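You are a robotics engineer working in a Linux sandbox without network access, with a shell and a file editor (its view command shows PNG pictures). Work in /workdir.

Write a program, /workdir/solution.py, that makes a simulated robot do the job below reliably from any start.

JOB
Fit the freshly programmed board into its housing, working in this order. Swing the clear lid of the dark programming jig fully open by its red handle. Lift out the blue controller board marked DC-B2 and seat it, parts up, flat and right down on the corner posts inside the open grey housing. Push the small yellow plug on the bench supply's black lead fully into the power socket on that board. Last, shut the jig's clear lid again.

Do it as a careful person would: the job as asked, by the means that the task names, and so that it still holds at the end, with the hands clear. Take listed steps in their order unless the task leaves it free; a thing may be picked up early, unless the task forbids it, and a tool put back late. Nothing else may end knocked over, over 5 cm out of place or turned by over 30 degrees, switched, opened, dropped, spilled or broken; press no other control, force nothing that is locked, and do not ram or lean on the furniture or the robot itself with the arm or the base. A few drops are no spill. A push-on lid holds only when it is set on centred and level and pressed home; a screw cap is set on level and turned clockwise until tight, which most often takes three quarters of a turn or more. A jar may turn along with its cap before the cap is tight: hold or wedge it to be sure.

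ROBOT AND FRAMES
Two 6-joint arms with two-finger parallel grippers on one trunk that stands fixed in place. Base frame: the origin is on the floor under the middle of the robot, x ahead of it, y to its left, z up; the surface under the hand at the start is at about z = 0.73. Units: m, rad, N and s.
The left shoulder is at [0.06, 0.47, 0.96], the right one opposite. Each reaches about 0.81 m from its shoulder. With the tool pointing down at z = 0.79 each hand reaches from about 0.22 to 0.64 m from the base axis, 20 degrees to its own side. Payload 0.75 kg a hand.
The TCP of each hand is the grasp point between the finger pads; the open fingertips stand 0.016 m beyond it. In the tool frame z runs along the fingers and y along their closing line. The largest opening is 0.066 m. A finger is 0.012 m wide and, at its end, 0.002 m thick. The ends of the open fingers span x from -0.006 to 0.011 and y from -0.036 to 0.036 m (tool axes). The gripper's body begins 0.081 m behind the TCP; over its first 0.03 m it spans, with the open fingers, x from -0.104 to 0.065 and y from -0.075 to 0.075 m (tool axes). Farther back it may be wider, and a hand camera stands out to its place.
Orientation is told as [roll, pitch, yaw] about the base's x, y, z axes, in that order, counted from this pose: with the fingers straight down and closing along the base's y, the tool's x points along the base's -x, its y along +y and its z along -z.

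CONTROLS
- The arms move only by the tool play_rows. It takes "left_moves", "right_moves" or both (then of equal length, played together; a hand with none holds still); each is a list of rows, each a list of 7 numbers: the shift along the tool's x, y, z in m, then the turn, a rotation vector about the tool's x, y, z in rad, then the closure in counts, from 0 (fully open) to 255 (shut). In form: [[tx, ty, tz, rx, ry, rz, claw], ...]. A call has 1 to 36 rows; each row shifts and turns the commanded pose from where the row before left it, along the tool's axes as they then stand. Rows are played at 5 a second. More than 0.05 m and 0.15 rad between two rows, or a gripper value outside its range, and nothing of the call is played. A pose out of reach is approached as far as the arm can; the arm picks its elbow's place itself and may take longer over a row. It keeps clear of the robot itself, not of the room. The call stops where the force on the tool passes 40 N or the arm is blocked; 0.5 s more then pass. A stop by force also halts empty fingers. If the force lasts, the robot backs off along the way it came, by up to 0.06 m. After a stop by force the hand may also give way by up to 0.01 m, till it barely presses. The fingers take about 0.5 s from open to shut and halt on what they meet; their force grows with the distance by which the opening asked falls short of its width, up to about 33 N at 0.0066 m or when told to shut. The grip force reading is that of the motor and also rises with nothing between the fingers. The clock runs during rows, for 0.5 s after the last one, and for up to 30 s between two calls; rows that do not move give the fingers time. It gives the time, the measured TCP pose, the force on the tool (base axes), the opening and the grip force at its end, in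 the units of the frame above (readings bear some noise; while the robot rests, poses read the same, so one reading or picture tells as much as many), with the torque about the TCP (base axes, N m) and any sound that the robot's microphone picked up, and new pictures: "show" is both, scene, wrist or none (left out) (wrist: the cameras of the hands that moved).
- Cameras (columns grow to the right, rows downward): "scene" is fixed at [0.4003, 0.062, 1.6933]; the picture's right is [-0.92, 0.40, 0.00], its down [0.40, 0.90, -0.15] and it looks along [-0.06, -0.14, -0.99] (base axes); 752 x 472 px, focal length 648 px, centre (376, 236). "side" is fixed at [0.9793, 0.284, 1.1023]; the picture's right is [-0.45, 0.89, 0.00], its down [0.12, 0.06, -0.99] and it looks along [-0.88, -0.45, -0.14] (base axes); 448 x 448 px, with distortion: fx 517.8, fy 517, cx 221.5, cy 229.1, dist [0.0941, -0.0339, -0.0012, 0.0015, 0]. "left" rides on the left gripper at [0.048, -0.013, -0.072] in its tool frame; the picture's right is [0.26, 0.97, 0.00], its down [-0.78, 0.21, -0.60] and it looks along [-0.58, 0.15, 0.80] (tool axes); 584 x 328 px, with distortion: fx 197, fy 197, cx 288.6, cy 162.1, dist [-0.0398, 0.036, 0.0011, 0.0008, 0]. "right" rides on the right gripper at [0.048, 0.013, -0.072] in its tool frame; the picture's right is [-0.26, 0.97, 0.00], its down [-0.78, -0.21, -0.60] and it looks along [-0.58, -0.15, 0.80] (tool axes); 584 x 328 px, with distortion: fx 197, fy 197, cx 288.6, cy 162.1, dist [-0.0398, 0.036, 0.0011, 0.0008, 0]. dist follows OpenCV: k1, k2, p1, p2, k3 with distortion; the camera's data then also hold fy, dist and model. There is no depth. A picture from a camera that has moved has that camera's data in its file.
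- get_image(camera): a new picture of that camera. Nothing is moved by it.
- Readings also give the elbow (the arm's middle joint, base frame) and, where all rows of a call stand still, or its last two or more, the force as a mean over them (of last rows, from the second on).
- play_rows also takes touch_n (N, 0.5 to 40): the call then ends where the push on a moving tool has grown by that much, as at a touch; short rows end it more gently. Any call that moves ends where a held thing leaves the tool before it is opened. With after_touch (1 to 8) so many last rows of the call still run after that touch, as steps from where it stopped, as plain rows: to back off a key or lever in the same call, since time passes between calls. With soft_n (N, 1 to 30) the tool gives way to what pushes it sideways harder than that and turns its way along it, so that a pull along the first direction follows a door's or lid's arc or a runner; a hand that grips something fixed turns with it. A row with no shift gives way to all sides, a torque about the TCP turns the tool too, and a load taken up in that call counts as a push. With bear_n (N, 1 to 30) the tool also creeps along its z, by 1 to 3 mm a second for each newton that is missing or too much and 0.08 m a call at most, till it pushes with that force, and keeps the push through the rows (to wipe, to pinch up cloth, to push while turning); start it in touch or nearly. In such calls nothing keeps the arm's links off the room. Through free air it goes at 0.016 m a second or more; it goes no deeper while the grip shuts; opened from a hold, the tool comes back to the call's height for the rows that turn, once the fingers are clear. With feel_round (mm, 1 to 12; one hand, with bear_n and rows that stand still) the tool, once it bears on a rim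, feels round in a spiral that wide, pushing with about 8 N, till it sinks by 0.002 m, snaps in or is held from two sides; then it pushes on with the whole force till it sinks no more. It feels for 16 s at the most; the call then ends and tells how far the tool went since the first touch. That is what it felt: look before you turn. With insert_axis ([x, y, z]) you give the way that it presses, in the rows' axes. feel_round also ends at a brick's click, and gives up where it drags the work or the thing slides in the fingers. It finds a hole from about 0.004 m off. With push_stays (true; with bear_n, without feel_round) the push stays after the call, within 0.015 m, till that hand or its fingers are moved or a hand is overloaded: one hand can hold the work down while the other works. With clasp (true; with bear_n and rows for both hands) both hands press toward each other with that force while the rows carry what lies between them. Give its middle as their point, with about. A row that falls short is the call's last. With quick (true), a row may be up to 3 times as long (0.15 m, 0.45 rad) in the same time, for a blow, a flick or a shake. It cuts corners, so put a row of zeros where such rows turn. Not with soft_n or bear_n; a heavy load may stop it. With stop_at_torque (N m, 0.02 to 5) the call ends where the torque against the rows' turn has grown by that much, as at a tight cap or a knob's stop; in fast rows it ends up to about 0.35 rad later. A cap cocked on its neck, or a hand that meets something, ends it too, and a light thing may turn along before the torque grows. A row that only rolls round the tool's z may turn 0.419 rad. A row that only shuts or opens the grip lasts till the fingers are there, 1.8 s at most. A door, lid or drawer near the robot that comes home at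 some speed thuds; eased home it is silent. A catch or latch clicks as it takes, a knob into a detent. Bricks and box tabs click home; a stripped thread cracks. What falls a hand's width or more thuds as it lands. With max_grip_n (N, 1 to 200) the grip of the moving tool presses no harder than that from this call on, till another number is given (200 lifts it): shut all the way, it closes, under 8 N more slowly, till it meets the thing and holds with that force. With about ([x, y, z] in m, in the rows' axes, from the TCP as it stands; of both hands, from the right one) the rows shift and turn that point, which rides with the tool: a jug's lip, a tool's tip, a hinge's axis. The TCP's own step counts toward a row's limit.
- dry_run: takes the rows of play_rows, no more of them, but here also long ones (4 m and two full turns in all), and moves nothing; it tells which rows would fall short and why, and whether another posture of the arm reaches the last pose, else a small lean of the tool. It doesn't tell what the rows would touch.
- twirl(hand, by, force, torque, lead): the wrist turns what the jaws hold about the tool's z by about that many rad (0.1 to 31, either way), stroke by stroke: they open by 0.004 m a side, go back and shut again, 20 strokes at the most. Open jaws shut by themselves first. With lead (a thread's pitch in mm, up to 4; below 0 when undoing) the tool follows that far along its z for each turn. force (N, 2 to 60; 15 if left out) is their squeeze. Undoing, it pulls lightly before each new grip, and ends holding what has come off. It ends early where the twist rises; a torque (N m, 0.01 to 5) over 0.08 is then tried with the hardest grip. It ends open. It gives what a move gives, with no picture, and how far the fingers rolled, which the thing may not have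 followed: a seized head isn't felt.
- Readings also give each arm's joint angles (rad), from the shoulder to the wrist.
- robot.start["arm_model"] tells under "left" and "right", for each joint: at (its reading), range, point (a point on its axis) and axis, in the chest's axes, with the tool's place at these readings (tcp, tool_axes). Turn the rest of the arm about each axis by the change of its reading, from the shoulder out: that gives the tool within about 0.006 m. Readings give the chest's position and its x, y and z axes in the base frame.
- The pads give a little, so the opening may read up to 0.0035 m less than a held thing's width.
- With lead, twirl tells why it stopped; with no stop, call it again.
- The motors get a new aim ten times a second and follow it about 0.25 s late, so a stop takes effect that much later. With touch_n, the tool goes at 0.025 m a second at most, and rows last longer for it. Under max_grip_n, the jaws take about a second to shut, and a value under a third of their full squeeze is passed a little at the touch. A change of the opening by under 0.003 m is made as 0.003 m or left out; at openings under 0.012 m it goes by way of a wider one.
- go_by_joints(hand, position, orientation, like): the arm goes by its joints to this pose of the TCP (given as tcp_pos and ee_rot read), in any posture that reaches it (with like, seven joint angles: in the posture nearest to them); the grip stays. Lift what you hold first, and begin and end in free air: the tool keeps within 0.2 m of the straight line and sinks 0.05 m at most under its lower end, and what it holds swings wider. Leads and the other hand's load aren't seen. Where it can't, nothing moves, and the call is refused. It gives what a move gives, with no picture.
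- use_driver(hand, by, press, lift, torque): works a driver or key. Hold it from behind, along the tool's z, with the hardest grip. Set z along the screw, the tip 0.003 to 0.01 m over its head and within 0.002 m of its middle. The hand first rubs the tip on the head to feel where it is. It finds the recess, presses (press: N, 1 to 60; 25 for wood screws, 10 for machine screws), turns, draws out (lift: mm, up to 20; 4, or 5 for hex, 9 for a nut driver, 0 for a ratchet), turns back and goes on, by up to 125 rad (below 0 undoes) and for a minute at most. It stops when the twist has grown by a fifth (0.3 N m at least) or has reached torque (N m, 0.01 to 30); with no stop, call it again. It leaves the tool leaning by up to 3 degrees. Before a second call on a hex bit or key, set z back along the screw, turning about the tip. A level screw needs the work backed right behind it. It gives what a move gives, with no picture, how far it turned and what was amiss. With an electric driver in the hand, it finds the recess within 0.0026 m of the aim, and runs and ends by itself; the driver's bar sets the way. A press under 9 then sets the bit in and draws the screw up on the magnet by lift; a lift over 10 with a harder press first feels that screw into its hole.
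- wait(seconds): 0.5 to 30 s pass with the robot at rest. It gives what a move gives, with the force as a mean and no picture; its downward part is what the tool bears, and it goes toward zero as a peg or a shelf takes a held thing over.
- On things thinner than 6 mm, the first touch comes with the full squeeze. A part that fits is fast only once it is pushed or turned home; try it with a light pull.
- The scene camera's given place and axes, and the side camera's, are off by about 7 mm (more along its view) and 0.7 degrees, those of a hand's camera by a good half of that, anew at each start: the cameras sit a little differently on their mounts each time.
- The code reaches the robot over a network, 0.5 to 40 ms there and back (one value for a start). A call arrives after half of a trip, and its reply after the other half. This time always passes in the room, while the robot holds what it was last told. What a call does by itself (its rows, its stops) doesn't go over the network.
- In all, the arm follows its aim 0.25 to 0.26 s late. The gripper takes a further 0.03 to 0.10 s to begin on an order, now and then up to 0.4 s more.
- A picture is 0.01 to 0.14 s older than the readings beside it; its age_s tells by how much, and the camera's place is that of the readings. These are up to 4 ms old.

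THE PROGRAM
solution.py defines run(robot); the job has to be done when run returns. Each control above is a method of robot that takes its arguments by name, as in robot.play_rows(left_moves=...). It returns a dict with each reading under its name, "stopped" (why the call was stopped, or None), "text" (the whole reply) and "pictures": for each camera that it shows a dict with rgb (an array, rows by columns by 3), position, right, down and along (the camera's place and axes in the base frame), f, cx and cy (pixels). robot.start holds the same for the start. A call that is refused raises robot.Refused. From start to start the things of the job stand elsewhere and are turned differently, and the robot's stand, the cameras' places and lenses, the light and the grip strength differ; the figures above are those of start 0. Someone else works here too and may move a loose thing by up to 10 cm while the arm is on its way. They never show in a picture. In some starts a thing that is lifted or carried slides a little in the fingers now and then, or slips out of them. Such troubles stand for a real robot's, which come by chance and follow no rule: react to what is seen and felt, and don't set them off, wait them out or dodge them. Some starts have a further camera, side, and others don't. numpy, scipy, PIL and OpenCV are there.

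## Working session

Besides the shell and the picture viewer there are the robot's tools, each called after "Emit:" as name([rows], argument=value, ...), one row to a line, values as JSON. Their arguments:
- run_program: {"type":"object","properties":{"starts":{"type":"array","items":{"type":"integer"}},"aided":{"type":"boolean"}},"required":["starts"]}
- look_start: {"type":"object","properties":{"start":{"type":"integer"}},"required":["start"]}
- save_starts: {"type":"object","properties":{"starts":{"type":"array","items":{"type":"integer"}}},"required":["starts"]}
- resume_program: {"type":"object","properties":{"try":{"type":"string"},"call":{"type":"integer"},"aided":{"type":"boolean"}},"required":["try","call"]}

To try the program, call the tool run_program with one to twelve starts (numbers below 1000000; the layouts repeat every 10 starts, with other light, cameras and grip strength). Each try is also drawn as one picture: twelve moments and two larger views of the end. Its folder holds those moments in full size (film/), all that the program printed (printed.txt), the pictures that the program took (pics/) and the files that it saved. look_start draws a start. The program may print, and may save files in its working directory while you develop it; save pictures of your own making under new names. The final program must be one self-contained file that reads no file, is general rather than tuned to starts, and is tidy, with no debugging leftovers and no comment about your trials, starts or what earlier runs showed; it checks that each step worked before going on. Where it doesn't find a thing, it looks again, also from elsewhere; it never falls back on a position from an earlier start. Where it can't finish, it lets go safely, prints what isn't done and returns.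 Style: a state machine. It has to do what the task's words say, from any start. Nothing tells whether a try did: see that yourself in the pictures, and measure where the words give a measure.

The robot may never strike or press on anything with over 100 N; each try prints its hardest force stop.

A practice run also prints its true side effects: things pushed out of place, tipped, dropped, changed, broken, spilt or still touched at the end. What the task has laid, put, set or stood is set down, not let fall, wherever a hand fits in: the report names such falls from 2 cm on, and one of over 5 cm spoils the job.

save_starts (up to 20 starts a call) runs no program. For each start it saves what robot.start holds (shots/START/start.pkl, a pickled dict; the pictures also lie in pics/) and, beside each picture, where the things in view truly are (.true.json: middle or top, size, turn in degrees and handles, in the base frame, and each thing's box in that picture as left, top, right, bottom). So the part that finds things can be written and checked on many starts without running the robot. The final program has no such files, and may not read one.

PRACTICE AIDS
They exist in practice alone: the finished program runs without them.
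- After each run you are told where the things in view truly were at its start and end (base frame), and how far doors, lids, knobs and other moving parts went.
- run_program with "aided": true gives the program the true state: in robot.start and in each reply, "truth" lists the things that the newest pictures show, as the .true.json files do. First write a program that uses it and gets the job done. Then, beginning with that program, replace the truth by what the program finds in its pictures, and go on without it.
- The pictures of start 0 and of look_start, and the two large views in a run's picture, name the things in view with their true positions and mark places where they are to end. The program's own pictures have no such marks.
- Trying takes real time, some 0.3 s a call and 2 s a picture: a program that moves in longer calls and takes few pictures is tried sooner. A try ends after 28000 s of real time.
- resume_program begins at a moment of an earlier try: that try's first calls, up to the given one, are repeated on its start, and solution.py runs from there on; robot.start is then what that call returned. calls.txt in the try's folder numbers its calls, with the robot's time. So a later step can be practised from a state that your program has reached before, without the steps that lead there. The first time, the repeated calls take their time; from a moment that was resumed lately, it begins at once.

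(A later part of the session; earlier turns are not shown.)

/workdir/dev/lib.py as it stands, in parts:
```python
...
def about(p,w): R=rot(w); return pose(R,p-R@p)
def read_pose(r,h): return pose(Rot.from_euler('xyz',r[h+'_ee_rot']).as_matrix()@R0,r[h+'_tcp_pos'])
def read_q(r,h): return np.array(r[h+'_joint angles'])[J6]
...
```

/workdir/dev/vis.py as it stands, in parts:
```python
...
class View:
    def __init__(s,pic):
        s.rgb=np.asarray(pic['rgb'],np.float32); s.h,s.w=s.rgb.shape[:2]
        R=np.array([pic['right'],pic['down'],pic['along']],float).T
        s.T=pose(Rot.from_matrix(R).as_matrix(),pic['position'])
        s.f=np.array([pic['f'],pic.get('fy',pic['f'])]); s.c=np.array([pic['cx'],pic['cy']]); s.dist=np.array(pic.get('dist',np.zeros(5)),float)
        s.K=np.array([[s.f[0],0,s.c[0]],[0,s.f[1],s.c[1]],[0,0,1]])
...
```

```bash
mkdir -p /workdir/src; cd /workdir; cat > src/10_geometry.py <<'E'
import cv2
import numpy as np
from scipy import ndimage
from scipy.optimize import least_squares
from scipy.spatial.transform import Rotation

DEG = np.pi / 180
EX, EY, UP = np.eye(3)
TABLE = 0.73


# ---------------------------------------------------------------- geometry

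def unit(v):
    v = np.asarray(v, float)
    return v / np.maximum(np.linalg.norm(v, axis=-1, keepdims=True), 1e-12)


def turn(vector):
    return Rotation.from_rotvec(vector).as_matrix()


def turn_vector(matrix):
    return Rotation.from_matrix(matrix).as_rotvec()


def pose(rotation, place):
    T = np.eye(4)
    T[:3, :3], T[:3, 3] = rotation, place
    return T


def inverse(T):
    return pose(T[:3, :3].T, -T[:3, :3].T @ T[:3, 3])


def carry(T, points):
    return np.asarray(points, float) @ T[:3, :3].T + T[:3, 3]


def shifted(T, offset):
    return pose(T[:3, :3], T[:3, 3] + offset)


def swing(point, vector):
    """The motion that turns by a rotation vector about a point."""
    R = turn(vector)
    return pose(R, point - R @ np.asarray(point, float))


def level(place, yaw):
    return pose(turn(UP * yaw), place)


def yaw_of(T):
    return np.arctan2(T[1, 0], T[0, 0])


def tilt_of(T):
    return np.arccos(np.clip(T[2, 2], -1, 1))


def wrap(angle):
    return (angle + np.pi) % (2 * np.pi) - np.pi


def tool(place, heading, lean, roll=0.0):
    """Tool pose whose fingers lean from straight down toward a heading (degrees)."""
    R = turn(UP * heading * DEG) @ turn(EX * roll * DEG) @ turn(-EY * lean * DEG)
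    return pose(R @ np.diag([-1.0, 1.0, -1.0]), place)


def between(A, B, step, angle):
    """Evenly spaced poses from A (left out) to B."""
    w, d = turn_vector(A[:3, :3].T @ B[:3, :3]), B[:3, 3] - A[:3, 3]
    n = max(1, int(np.ceil(max(np.linalg.norm(d) / step, np.linalg.norm(w) / angle))))
    return [pose(A[:3, :3] @ turn(w * k / n), A[:3, 3] + d * k / n) for k in range(1, n + 1)]

E
cat > src/20_vision.py <<'E'

# ---------------------------------------------------------------- pictures

class View:
    """One picture with its lens; points are given in the camera's frame."""

    def __init__(self, picture):
        self.rgb = np.asarray(picture["rgb"], np.float32)
        axes = np.array([picture["right"], picture["down"], picture["along"]], float).T
        self.pose = pose(Rotation.from_matrix(axes).as_matrix(), picture["position"])
        self.focal = np.array([picture["f"], picture.get("fy", picture["f"])], float)
        self.centre = np.array([picture["cx"], picture["cy"]], float)
        self.dist = np.array(picture.get("dist", np.zeros(5)), float)
        self.free = np.ones(self.rgb.shape[:2], np.float32)
        self.free[:2] = self.free[-2:] = self.free[:, :2] = self.free[:, -2:] = 0

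    def project(self, points):
        points = np.asarray(points, float)
        x, y = np.moveaxis(np.clip(points[..., :2] / np.maximum(points[..., 2:], 1e-4), -4, 4), -1, 0)
        k1, k2, p1, p2, k3 = self.dist
        r = np.minimum(x * x + y * y, 3.5)
        gain = 1 + r * (k1 + r * (k2 + r * k3))
        bent = [x * gain + 2 * p1 * x * y + p2 * (r + 2 * x * x),
                y * gain + 2 * p2 * x * y + p1 * (r + 2 * y * y)]
        return np.stack(bent, -1) * self.focal + self.centre

    def ray(self, pixels):
        pixels = np.asarray(pixels, float)
        flat = (pixels - self.centre) / self.focal
        for _ in range(20):
            rays = np.concatenate([flat, np.ones(flat.shape[:-1] + (1,))], -1)
            flat = flat + 0.7 * (pixels - self.project(rays)) / self.focal
        return unit(rays)

    def cover(self, corners, margin=2):
        """Marks the hull of these points as hiding what lies behind it."""
        hull = cv2.convexHull(np.round(self.project(corners)).astype(np.int32))
        cv2.fillPoly(self.free, [hull], 0)
        cv2.polylines(self.free, [hull], True, 0, 2 * margin + 1)


def sample(image, pixels):
    """Values of an image at pixels of any array shape."""
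    flat = np.asarray(pixels, np.float32).reshape(-1, 2)
    grid = np.pad(flat, ((0, -len(flat) % 512), (0, 0))).reshape(-1, 512, 2)
    values = cv2.remap(image, grid, None, cv2.INTER_LINEAR, borderMode=cv2.BORDER_REPLICATE)
    return values.reshape((-1,) + image.shape[2:])[:len(flat)].reshape(pixels.shape[:-1] + image.shape[2:])


class Shape:
    """A thing as the colour edges that it shows and the boxes that may hide them."""

    def __init__(self, spacing=0.003):
        self.spacing, self.rows, self.boxes, self.outline = spacing, [], [], []

    def edge(self, a, b, inward, tone, face=(0, 0, 0), width=0.0, outline=False):
        """Toward `inward` the colour changes by `tone`; with a width it is a stripe of that tone."""
        a, b = np.array(a, float), np.array(b, float)
        n = max(2, int(round(np.linalg.norm(b - a) / self.spacing)))
        for share in (np.arange(n) + 0.5) / n:
            self.rows.append([*(a + share * (b - a)), *unit(b - a), *inward, *face, *tone, width])
        if outline:
            self.outline.append((a, b, np.array(inward, float), np.array(tone, float)))

    def rectangle(self, xs, ys, z, tone, trim=0.001, walls=False, sides="lrbf", **options):
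        (x0, x1), (y0, y1) = xs, ys
        edges = {"l": ((x0, y0 + trim, z), (x0, y1 - trim, z), EX),
                 "r": ((x1, y0 + trim, z), (x1, y1 - trim, z), -EX),
                 "b": ((x0 + trim, y0, z), (x1 - trim, y0, z), EY),
                 "f": ((x0 + trim, y1, z), (x1 - trim, y1, z), -EY)}
        for a, b, inward in (edges[side] for side in sides):
            if walls:
                self.edge(a, b, inward + UP, tone, -walls * inward, **options)
            else:
                self.edge(a, b, inward, tone, UP, **options)

    def box(self, xs, ys, zs):
        self.boxes.append(np.array([xs, ys, zs], float).T)

    def add(self, other, T):
        for row in other.rows:
            vectors = np.reshape(row[3:12], (3, 3)) @ T[:3, :3].T
            self.rows.append([*carry(T, row[:3]), *vectors.ravel(), *row[12:]])
        self.boxes += [np.sort(carry(T, box), 0) for box in other.boxes]
        return self

    def visible(self, view, M):
        """The rows that the camera sees with the shape at M in its frame."""
        rows = np.array(self.rows)
        sight = inverse(M)[:3, 3] - rows[:, :3]
        facing = np.sum(unit(sight) * rows[:, 9:12], 1)
        seen = (facing > 0.03) | ~rows[:, 9:12].any(1)
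        for box in self.boxes:
            ends = (box[:, None] - rows[:, :3]) / np.where(abs(sight) < 1e-9, 1e-9, sight)
            enter, leave = ends.min(0).max(1), ends.max(0).min(1)
            seen &= (leave - np.maximum(enter, 0)) * np.linalg.norm(sight, axis=1) < 0.0007
        points = carry(M, rows[:, :3])
        return rows[seen & (points[:, 2] > 0.01) & (sample(view.free, view.project(points)) > 0.99)]


def edge_profiles(view, rows, M, reach):
    """How well each edge point matches the picture at offsets across the edge."""
    def seen_at(offset):
        return view.project(carry(M, rows[:, :3] + offset))

    pixels = seen_at(0)
    along = unit(seen_at(1e-4 * rows[:, 3:6]) - pixels)
    across = along[:, ::-1] * [1, -1]
    scale = np.sum((seen_at(1e-4 * rows[:, 6:9]) - pixels) * across, 1) / 1e-4
    across = across * np.where(scale < 0, -1, 1)[:, None]
    steps = np.arange(-reach - 6, reach + 7)
    line = pixels[:, None] + steps[:, None] * across[:, None]
    colours = sum(sample(view.rgb, line + k * along[:, None]) for k in (-1.2, 0, 1.2)) / 3
    mean = ndimage.gaussian_filter1d(colours, 4.0, 1) + 12
    change = 4 * ndimage.gaussian_filter1d(colours, 1.1, 1, order=1)
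    stripe = np.clip(np.round(0.4 * rows[:, 15] * abs(scale)), 1, 6) * (rows[:, 15] > 0)
    for size in np.unique(stripe[stripe > 0]):
        bend = ndimage.gaussian_filter1d(colours[stripe == size], size + 0.2, 1, order=2, truncate=6)
        change[stripe == size] = -3 * (size + 0.2) ** 2 * bend
    match = np.einsum("nsc,nc->ns", change / mean, rows[:, 12:15]) * (sample(view.free, line) > 0.99)
    return pixels, across, match[:, 5:-5]


def track(view, shape, M, spread, reaches=(10, 6, 4, 3, 2), prior=None):
    """Fits the shape's pose M in the camera's frame to the edges of the picture.

    `spread` gives the expected shift and turn from the prior, along the shape's own axes.
    Returns the pose and the share of the visible edge points that match.
    """
    prior = M if prior is None else prior
    for reach in reaches:
        rows = shape.visible(view, M)
        if len(rows) < 12:
            return M, 0.0
        pixels, across, match = edge_profiles(view, rows, M, reach)
        offsets = np.arange(-reach, reach + 1)
        left, middle, right = match[:, :-2], match[:, 1:-1], match[:, 2:]
        merit = np.tanh(0.5 * middle) * ((middle >= left) & (middle > right))
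        merit = merit * np.exp(-0.3 * (offsets / reach) ** 2)
        best = np.arange(len(rows)), merit.argmax(1)
        bend = np.maximum(2 * middle[best] - left[best] - right[best], 1e-6)
        found = offsets[best[1]] + np.clip(0.5 * (right[best] - left[best]) / bend, -0.5, 0.5)
        strength = np.clip(1.5 * middle[best] - 0.5, 0, 1) * (merit[best] > 0)
        for _ in range(4):
            def across_at(T):
                return np.sum((view.project(carry(T, rows[:, :3])) - pixels) * across, 1)

            now = across_at(M)
            J = np.array([across_at(M @ pose(turn(e[3:]), e[:3])) - now for e in 1e-5 * np.eye(6)]).T / 1e-5
            miss = found - now
            weight = strength / (1 + (miss / (0.3 * reach)) ** 2) ** 2 / (0.5 + 0.3 * reach) ** 2
            off = inverse(M) @ prior
            pull = np.r_[off[:3, 3], turn_vector(off[:3, :3])]
            firm = 1 / np.asarray(spread, float) ** 2
            step = np.linalg.solve(J.T * weight @ J + np.diag(firm), J.T @ (weight * miss) + firm * pull)
            M = M @ pose(turn(step[3:]), step[:3])
    return M, float(np.sum(strength * np.exp(-0.5 * (miss / 1.2) ** 2)) / max(len(rows), 40))


def search(view, camera, shape, middle, reach, yaws, keep=5, cell=0.0025):
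    """Level poses around `middle` at which the shape's outline best matches the picture."""
    size = max(np.abs(np.r_[a[:2], b[:2]]).max() for a, b, _, _ in shape.outline)
    inner, border = int(reach / cell), int(size / cell) + 2
    axis = np.arange(-inner - border, inner + border + 1) * cell
    grid = np.stack([*np.meshgrid(axis, axis, indexing="ij"), np.zeros((len(axis),) * 2)], -1)
    logs = np.log(cv2.GaussianBlur(view.rgb, (0, 0), 0.8) + 12)
    found = []
    for yaw in yaws:
        frame = level(middle, yaw)
        total, length, planes = 0.0, 0, {}
        for a, b, inward, tone in shape.outline:
            if a[2] not in planes:
                pixels = view.project(carry(inverse(camera) @ frame, grid + UP * a[2]))
                planes[a[2]] = sample(logs, pixels), sample(view.free, pixels) > 0.99
            colours, free = planes[a[2]]
            k = int(abs(inward[1]) > abs(inward[0]))
            tones = colours @ tone.astype(np.float32) * np.float32(np.sign(inward[k]))
            change = np.clip(np.roll(tones, -1, k) - np.roll(tones, 1, k), 0, 1)
            change *= np.roll(free, -1, k) & np.roll(free, 1, k)
            n = max(1, int(np.linalg.norm(b - a) / cell))
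            change = ndimage.uniform_filter1d(ndimage.maximum_filter1d(change, 2, k), n, 1 - k)
            i, j = border + np.round((a + b)[:2] / 2 / cell).astype(int)
            total = total + n * change[i:i + 2 * inner + 1, j:j + 2 * inner + 1]
            length += n
        total = ndimage.gaussian_filter(total / length, 0.7)
        peaks = np.argwhere(total == ndimage.maximum_filter(total, 9))
        for i, j in peaks[np.argsort(-total[tuple(peaks.T)])[:keep]]:
            found.append((total[i, j], level(carry(frame, [(i - inner) * cell, (j - inner) * cell, 0]), yaw)))
    best = []
    for _, T in sorted(found, key=lambda item: -item[0]):
        if len(best) < keep and all(np.linalg.norm(T[:3, 3] - B[:3, 3]) > 0.012
                                    or abs(wrap(yaw_of(T) - yaw_of(B))) > 12 * DEG for B in best):
            best.append(T)
    return best

E
cat > dev/ld.py <<'E'
import glob,pickle,json,sys
for _f in sorted(glob.glob('/workdir/src/*.py')): exec(compile(open(_f).read(),_f,'exec'))
np.set_printoptions(precision=4,suppress=True,linewidth=200)
def rpose(r,h): return pose(Rotation.from_euler('xyz',r[h+'_ee_rot']).as_matrix()@np.diag([-1.,1,-1]),r[h+'_tcp_pos'])
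def save(f,img): cv2.imwrite(f,np.clip(img,0,255).astype(np.uint8)[...,::-1])
def tile(I,cols):
    h=max(i.shape[0] for i in I); w=max(i.shape[1] for i in I); I=[np.pad(i,((0,h-i.shape[0]),(0,w-i.shape[1]),(0,0))) for i in I]
    while len(I)%cols: I.append(0*I[0])
    return np.vstack([np.hstack(I[i:i+cols]) for i in range(0,len(I),cols)])
def overlay(V,items,k=2,g=0.8,crop=None,text=''):
    im=cv2.resize((255*(np.clip(V.rgb,0,255)/255)**g).astype(np.uint8),None,fx=k,fy=k,interpolation=cv2.INTER_CUBIC)
    for sh,M in items:
        rows=sh.visible(V,M)
        if not len(rows): continue
        px,ac,m=edge_profiles(V,rows,M,2); ok=m[:,2:5].max(1)
        for p,o in zip(px,ok): cv2.circle(im,tuple(int(v) for v in np.round(((p+.5)*k-.5)*4)),4,(0,255,0) if o>1 else (255,255,0) if o>.5 else (255,0,255),-1,cv2.LINE_AA,2)
    if crop is not None: x0,y0,x1,y1=[max(int(c*k),0) for c in crop]; im=im[y0:y1,x0:x1].copy()
    cv2.putText(im,text,(4,14),0,.5,(0,255,255),1,cv2.LINE_AA)
    return im
def rect(V,M,z,xs,ys,res,g=0.7,step=0.01):
    X,Y=np.meshgrid(np.arange(xs[0],xs[1],res),np.arange(ys[1],ys[0],-res))
    im=(255*(np.clip(sample(V.rgb,V.project(carry(M,np.stack([X,Y,0*X+z],-1)))),0,255)/255)**g).astype(np.uint8)
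    for x in np.arange(-30,31)*step:
        for y in np.arange(-30,31)*step: cv2.drawMarker(im,(int(round((x-xs[0])/res)),int(round((ys[1]-y)/res))),(255,0,0) if abs(x*y)>1e-9 else (255,255,0),cv2.MARKER_CROSS,5)
    return im
def truth(s):
    T={}
    for f in glob.glob(f'/workdir/shots/{s}/pics/*.true.json'):
        for t in json.load(open(f))['things']:
            if 'centre' in t: T[t['name']]=t
    return T
def shot(s): return pickle.load(open(f'/workdir/shots/{s}/start.pkl','rb'))
E
cat > src/30_models.py <<'E'

# ---------------------------------------------------------------- what the things look like

LIGHTER = np.array([1.0, 1.0, 1.0]) / 3
BLUER = np.array([-0.75, -0.25, 1.0])
GREENER = np.array([-0.4, 1.0, -0.6])
REDDER = np.array([1.0, -0.8, -0.2])


def finger_point(point, side, opening):
    return np.array([point[0], side * (point[1] + opening / 2), point[2]])


def finger_shape(opening):
    """The outline of the fingertips in the tool's frame."""
    shape = Shape(0.0012)
    near, far = np.array([0.008, 0.0007, 0.016]), np.array([-0.001, 0, 0.015])
    for side in (-1, 1):
        for a, b, inward in ((near, near + 0.03 * np.array([0.22, 0.40, -1]), (-1, -1, -1)),
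                             (far, far + 0.03 * np.array([-0.37, 0.10, -1]), (1, 1, 0)),
                             (near, far, (0, 1, -1))):
            shape.edge(finger_point(a, side, opening), finger_point(b, side, opening),
                       finger_point(inward, side, 0), -5 * LIGHTER)
    return shape


def board_shape():
    shape = Shape()
    shape.rectangle((-0.05, 0.05), (-0.035, 0.035), 0, 2 * LIGHTER + 4 * BLUER, trim=0.008, outline=True)
    shape.box((-0.035, 0.035), (-0.033, -0.0255), (0, 0.009))
    return shape
E
cat > dev/g5.py <<'E'
exec(open('dev/ld.py').read())
I=[];O={'left':[],'right':[]}
for s in range(20):
    d=shot(s)
    for h in ('left','right'):
        V=View(d['pictures'][h]); C=inverse(rpose(d,h))@V.pose; sh=finger_shape(d[h+'_width'])
        M,sc=track(V,sh,inverse(C),[.005,.005,.005,.005,.005,.005],(20,14,10,6,4,3,2))
        Cn=inverse(M); print(s,h,round(sc,2),C[:3,3]*1e3,(Cn[:3,3]-C[:3,3])*1e3,turn_vector(Cn[:3,:3]@C[:3,:3].T)/DEG,V.focal,V.centre)
        if sc>0.6: O[h].append(Cn[:3,3]-C[:3,3])
        if s<8: I.append(overlay(V,[(sh,M)],1.5,.6,(140,80,440,260),f'{s} {h} {sc:.2f}'))
for h in O: print(h,np.mean(O[h],0)*1e3,np.std(O[h],0)*1e3,len(O[h]))
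save('view/a.png',tile(I,4))
E
python3 dev/g5.py
```

```text
0 left 0.91 [ 48.1594 -11.4099 -71.89  ] [-1.2392 -4.3915  5.0367] [-0.0064 -0.0385 -0.0902] [197. 197.] [288.6 162.1]
0 right 0.87 [ 48.435   12.3471 -72.1728] [-3.5804  0.1557 -4.2428] [ 0.0111 -0.0953  0.0003] [197. 197.] [288.6 162.1]
1 left 0.96 [ 49.1609 -12.8788 -72.1875] [-1.6581  1.1997 -6.0657] [ 0.1322 -0.0974 -0.3031] [197. 197.] [288.6 162.1]
1 right 0.89 [ 48.1614  12.85   -72.2787] [ 1.7465  3.6709 -1.7078] [-0.0699  0.0404  0.224 ] [197. 197.] [288.6 162.1]
2 left 0.96 [ 49.5152 -11.9264 -71.7495] [ 1.9582 -1.8466 -8.2384] [ 0.1367 -0.0448 -0.2051] [197. 197.] [288.6 162.1]
2 right 0.92 [ 48.0335  12.7751 -72.0921] [3.1212 0.915  1.8969] [-0.1541  0.0034  0.3155] [197. 197.] [288.6 162.1]
3 left 0.98 [ 47.2594 -11.9536 -71.8751] [ 2.6265 -4.0585 -4.9987] [ 0.0468  0.0672 -0.0219] [197. 197.] [288.6 162.1]
3 right 0.92 [ 48.3056  12.8509 -72.1822] [ 0.0476  1.1118 -2.6768] [-0.1628 -0.0441  0.3005] [197. 197.] [288.6 162.1]
4 left 0.94 [ 47.2614 -12.4331 -72.319 ] [ 2.533  -3.1257 -0.8226] [ 0.0745 -0.0304 -0.167 ] [197. 197.] [288.6 162.1]
4 right 0.86 [ 48.5924  12.599  -72.1779] [ 4.5424  3.5464 -1.6693] [ 0.0231  0.0265 -0.0053] [197. 197.] [288.6 162.1]
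5 left 0.87 [ 46.9043 -12.7526 -71.9911] [-4.2682  0.4401  4.8902] [-0.0562 -0.0241 -0.0061] [197. 197.] [288.6 162.1]
5 right 0.88 [ 48.7353  12.4468 -72.2722] [-6.0994 -1.2982  5.8311] [-0.067  -0.1373  0.043 ] [197. 197.] [288.6 162.1]
6 left 0.91 [ 48.145  -11.8369 -70.5038] [  7.0679  -1.4976 -10.4642] [-0.0817  0.0638  0.0283] [197. 197.] [288.6 162.1]
6 right 0.97 [ 47.9619  12.5491 -72.377 ] [-2.8343 -0.6795 -1.9838] [-0.1063  0.0243  0.1478] [197. 197.] [288.6 162.1]
7 left 0.96 [ 47.4042 -12.2807 -71.9963] [ 5.5345 -1.9845 -8.1345] [-0.0676  0.0159  0.0204] [197. 197.] [288.6 162.1]
7 right 0.92 [ 48.235   12.7725 -72.3911] [3.3837 0.319  0.9858] [-0.2041 -0.0761  0.3152] [197. 197.] [288.6 162.1]
8 left 0.94 [ 49.077  -11.5942 -71.7276] [ 0.7233  0.1461 -6.0528] [-0.2204  0.0325  0.2574] [197. 197.] [288.6 162.1]
8 right 0.9 [ 48.388   12.8523 -72.0256] [-2.7554  1.9516 -3.2581] [-0.1687 -0.0322  0.348 ] [197. 197.] [288.6 162.1]
9 left 0.95 [ 49.2594 -13.6098 -71.9087] [-0.6307  0.029  -1.5886] [-0.2009 -0.1535  0.25  ] [197. 197.] [288.6 162.1]
9 right 0.84 [ 48.2907  12.6845 -72.0211] [2.4995 3.7182 3.297 ] [ 0.1817 -0.0529 -0.452 ] [197. 197.] [288.6 162.1]
10 left 0.94 [ 47.9028 -11.8827 -71.7889] [1.1764 0.5257 3.0253] [-0.166  -0.0552  0.263 ] [197. 197.] [288.6 162.1]
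10 right 0.85 [ 48.6786  12.404  -72.1018] [ 1.1259  3.5067 -9.1876] [-0.035   0.0044  0.1786] [197. 197.] [288.6 162.1]
11 left 0.95 [ 47.5604 -13.2354 -72.1271] [-2.7419  1.0395  2.9987] [ 0.131  -0.0274 -0.3239] [197. 197.] [288.6 162.1]
11 right 0.87 [ 48.6049  12.8355 -72.1207] [ 2.6667  0.0588 -2.5491] [-0.2149  0.0341  0.4323] [197. 197.] [288.6 162.1]
12 left 0.93 [ 47.4354 -12.6433 -72.3804] [-5.372  -0.4132  8.7169] [-0.0058 -0.0015 -0.0428] [197. 197.] [288.6 162.1]
12 right 0.89 [ 48.5783  12.9749 -72.1951] [-5.1064  3.8308  1.7346] [-0.0993  0.007   0.2255] [197. 197.] [288.6 162.1]
13 left 0.96 [ 46.9589 -13.2108 -71.8158] [ 1.8909  6.9311 -0.1032] [ 0.1909  0.0387 -0.3904] [197. 197.] [288.6 162.1]
13 right 0.94 [ 48.8339  13.0747 -72.2911] [-5.151   0.8478  8.0154] [-0.0556 -0.0912  0.0545] [197. 197.] [288.6 162.1]
14 left 0.83 [ 47.4483 -13.8919 -72.2119] [-0.4245  0.8421 -8.827 ] [ 0.0263 -0.008  -0.15  ] [197. 197.] [288.6 162.1]
14 right 0.83 [ 48.2792  13.0178 -72.2703] [-1.0662  1.0158  3.2433] [-0.1144  0.1027  0.2166] [197. 197.] [288.6 162.1]
15 left 0.97 [ 49.3135 -12.2552 -71.9165] [-0.9388  1.2333 -4.2909] [ 0.0969 -0.0003 -0.2172] [197. 197.] [288.6 162.1]
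15 right 0.91 [ 48.1722  12.3501 -72.2659] [-2.1992  3.1652 -5.0326] [-0.1228 -0.0533  0.3325] [197. 197.] [288.6 162.1]
16 left 0.97 [ 47.4155 -12.2099 -71.8967] [ 0.0333 -3.2539  1.5793] [-0.1054 -0.0071  0.0791] [197. 197.] [288.6 162.1]
16 right 0.98 [ 48.4619  12.5491 -72.3745] [ 1.3542 -0.0536 -2.0385] [-0.1344  0.0668  0.3188] [197. 197.] [288.6 162.1]
17 left 0.97 [ 49.1342 -11.6086 -71.7873] [-0.5623  4.3223 -0.8827] [-0.1277  0.0376  0.2592] [197. 197.] [288.6 162.1]
17 right 0.92 [ 48.0599  12.5367 -72.0162] [-0.2422  2.384  -3.4577] [-0.0485 -0.1463  0.1495] [197. 197.] [288.6 162.1]
18 left 0.97 [ 48.8042 -11.8368 -72.0074] [ 1.4095 -0.8231 -5.6921] [-0.0094 -0.0908  0.0166] [197. 197.] [288.6 162.1]
18 right 0.79 [ 48.1806  12.3899 -72.253 ] [-0.4201  1.0725 -3.9609] [ 0.0944 -0.0299 -0.1236] [197. 197.] [288.6 162.1]
19 left 0.95 [ 49.1354 -11.7943 -71.9395] [  2.7247   2.4503 -11.6223] [-0.0683 -0.0131  0.0277] [197. 197.] [288.6 162.1]
19 right 0.91 [ 48.0072  12.6704 -72.0912] [-0.7414  0.0575 -4.5829] [ 0.0226 -0.0588  0.1122] [197. 197.] [288.6 162.1]
left [ 0.4921 -0.1118 -2.5768] [2.9021 2.6858 5.5806] 20
right [-0.4854  1.4648 -1.0672] [3.0136 1.5922 3.9931] 20
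```

View /workdir/view/a.png

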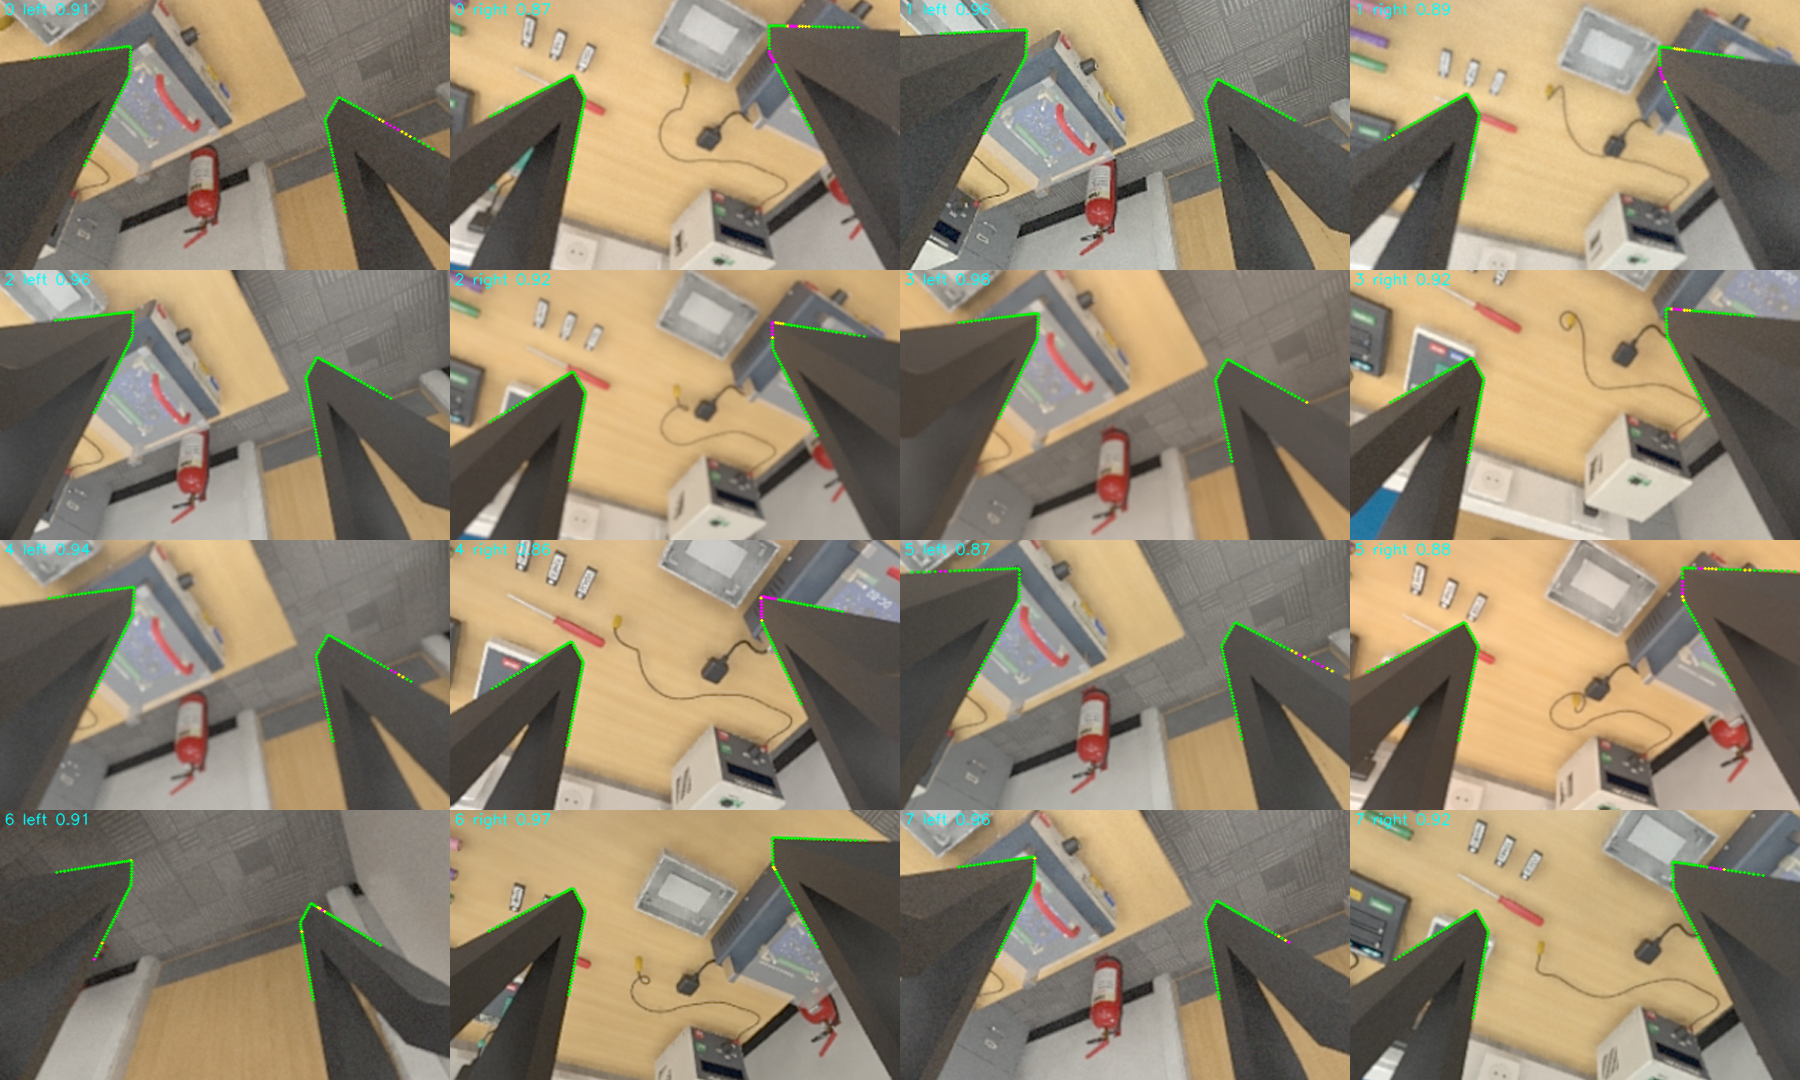

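```bash
cd /workdir; cat > dev/g6.py <<'E'
exec(open('dev/ld.py').read())
d=pickle.load(open('runs/006_start3/log.pkl','rb'))
for h in ('left','right'):
    Cs=[inverse(rpose(e['r'],h))@View(e['r']['pictures'][h]).pose for e in d['log'] if h in (e['r'].get('pictures') or {})]
    Cs+= [inverse(rpose(d['start'],h))@View(d['start']['pictures'][h]).pose]
    print(h,np.std([c[:3,3] for c in Cs],0)*1e3,np.std([turn_vector(c[:3,:3]@Cs[0][:3,:3].T) for c in Cs],0)*1e3,Cs[0][:3,3],Cs[-1][:3,3])
    print(np.std([turn_vector((inverse(rpose(shot(s),h))@View(shot(s)['pictures'][h]).pose)[:3,:3]@Cs[0][:3,:3].T) for s in range(20)],0)*1e3)
B=level([0.448,0.007,0.8195],43*DEG); sh=board_shape(); I=[]
E=[e for e in d['log'] if e['tag']=='board' and e['h']=='left']
Ms=[]
for k,e in enumerate(E):
    V=View(e['r']['pictures']['left'])
    c=search(V,V.pose,sh,B[:3,3],0.03,np.array([40,45])*DEG,keep=3)
    M,sc=max((track(V,sh,inverse(V.pose)@T,[.02,.02,.02,.07,.07,.07]) for T in c),key=lambda x:x[1])
    W=V.pose@M; print(k,round(sc,2),(W[:3,3]-B[:3,3])*1e3,turn_vector(W[:3,:3]@B[:3,:3].T)/DEG); Ms.append((V,M))
for k in (0,1,11):
    V,M=Ms[k]
    I+=[rect(V,M,z,(-.115,.115),(-.115,.1),4e-4) for z in (-0.02,0.008,0.0205)]
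save('view/a.png',tile(I,3))
E
python3 dev/g6.py
```

```text
left [0.4638 0.1603 0.1775] [0.5529 0.7351 0.6287] [ 0.0483 -0.0115 -0.072 ] [ 0.0473 -0.012  -0.0719]
[1.2613 1.2062 1.0551]
right [0.2221 0.2098 0.135 ] [0.5842 0.6707 0.5469] [ 0.0489  0.0129 -0.072 ] [ 0.0483  0.0129 -0.0722]
[1.0726 1.2048 1.4577]
0 0.99 [ 8.4416 11.4713 -0.289 ] [0.6693 1.1693 2.1914]
1 0.98 [ 7.433   8.8265 -1.5078] [1.0856 0.6857 2.0741]
2 0.78 [ 6.492   8.0625 -1.1537] [0.8678 0.7995 1.6757]
3 0.43 [-0.7177 15.7987 -3.2297] [-0.0188  0.5075  1.7469]
4 0.99 [ 5.3101  5.3214 -1.4188] [-0.318   0.5531  0.8899]
5 0.52 [ 24.4344 -18.2139  -1.4137] [-1.9824 -0.4235 -0.4711]
6 0.86 [ 3.6712  3.8572 -2.1462] [-0.1261  1.1615  0.6267]
7 0.93 [ 3.8754  3.0774 -3.7642] [0.5268 0.9416 0.8459]
8 0.71 [ 4.5104  4.0929 -4.4485] [1.3769 1.507  1.2731]
9 0.36 [ 31.5373 -14.9522  -1.9625] [ 0.1633 -2.3142  2.2099]
10 0.47 [ 4.0317  5.4726 -6.7787] [ 0.3466 -0.8757  1.6427]
11 0.98 [ 7.4928 12.5961 -2.4586] [0.5103 0.1292 1.6236]
```

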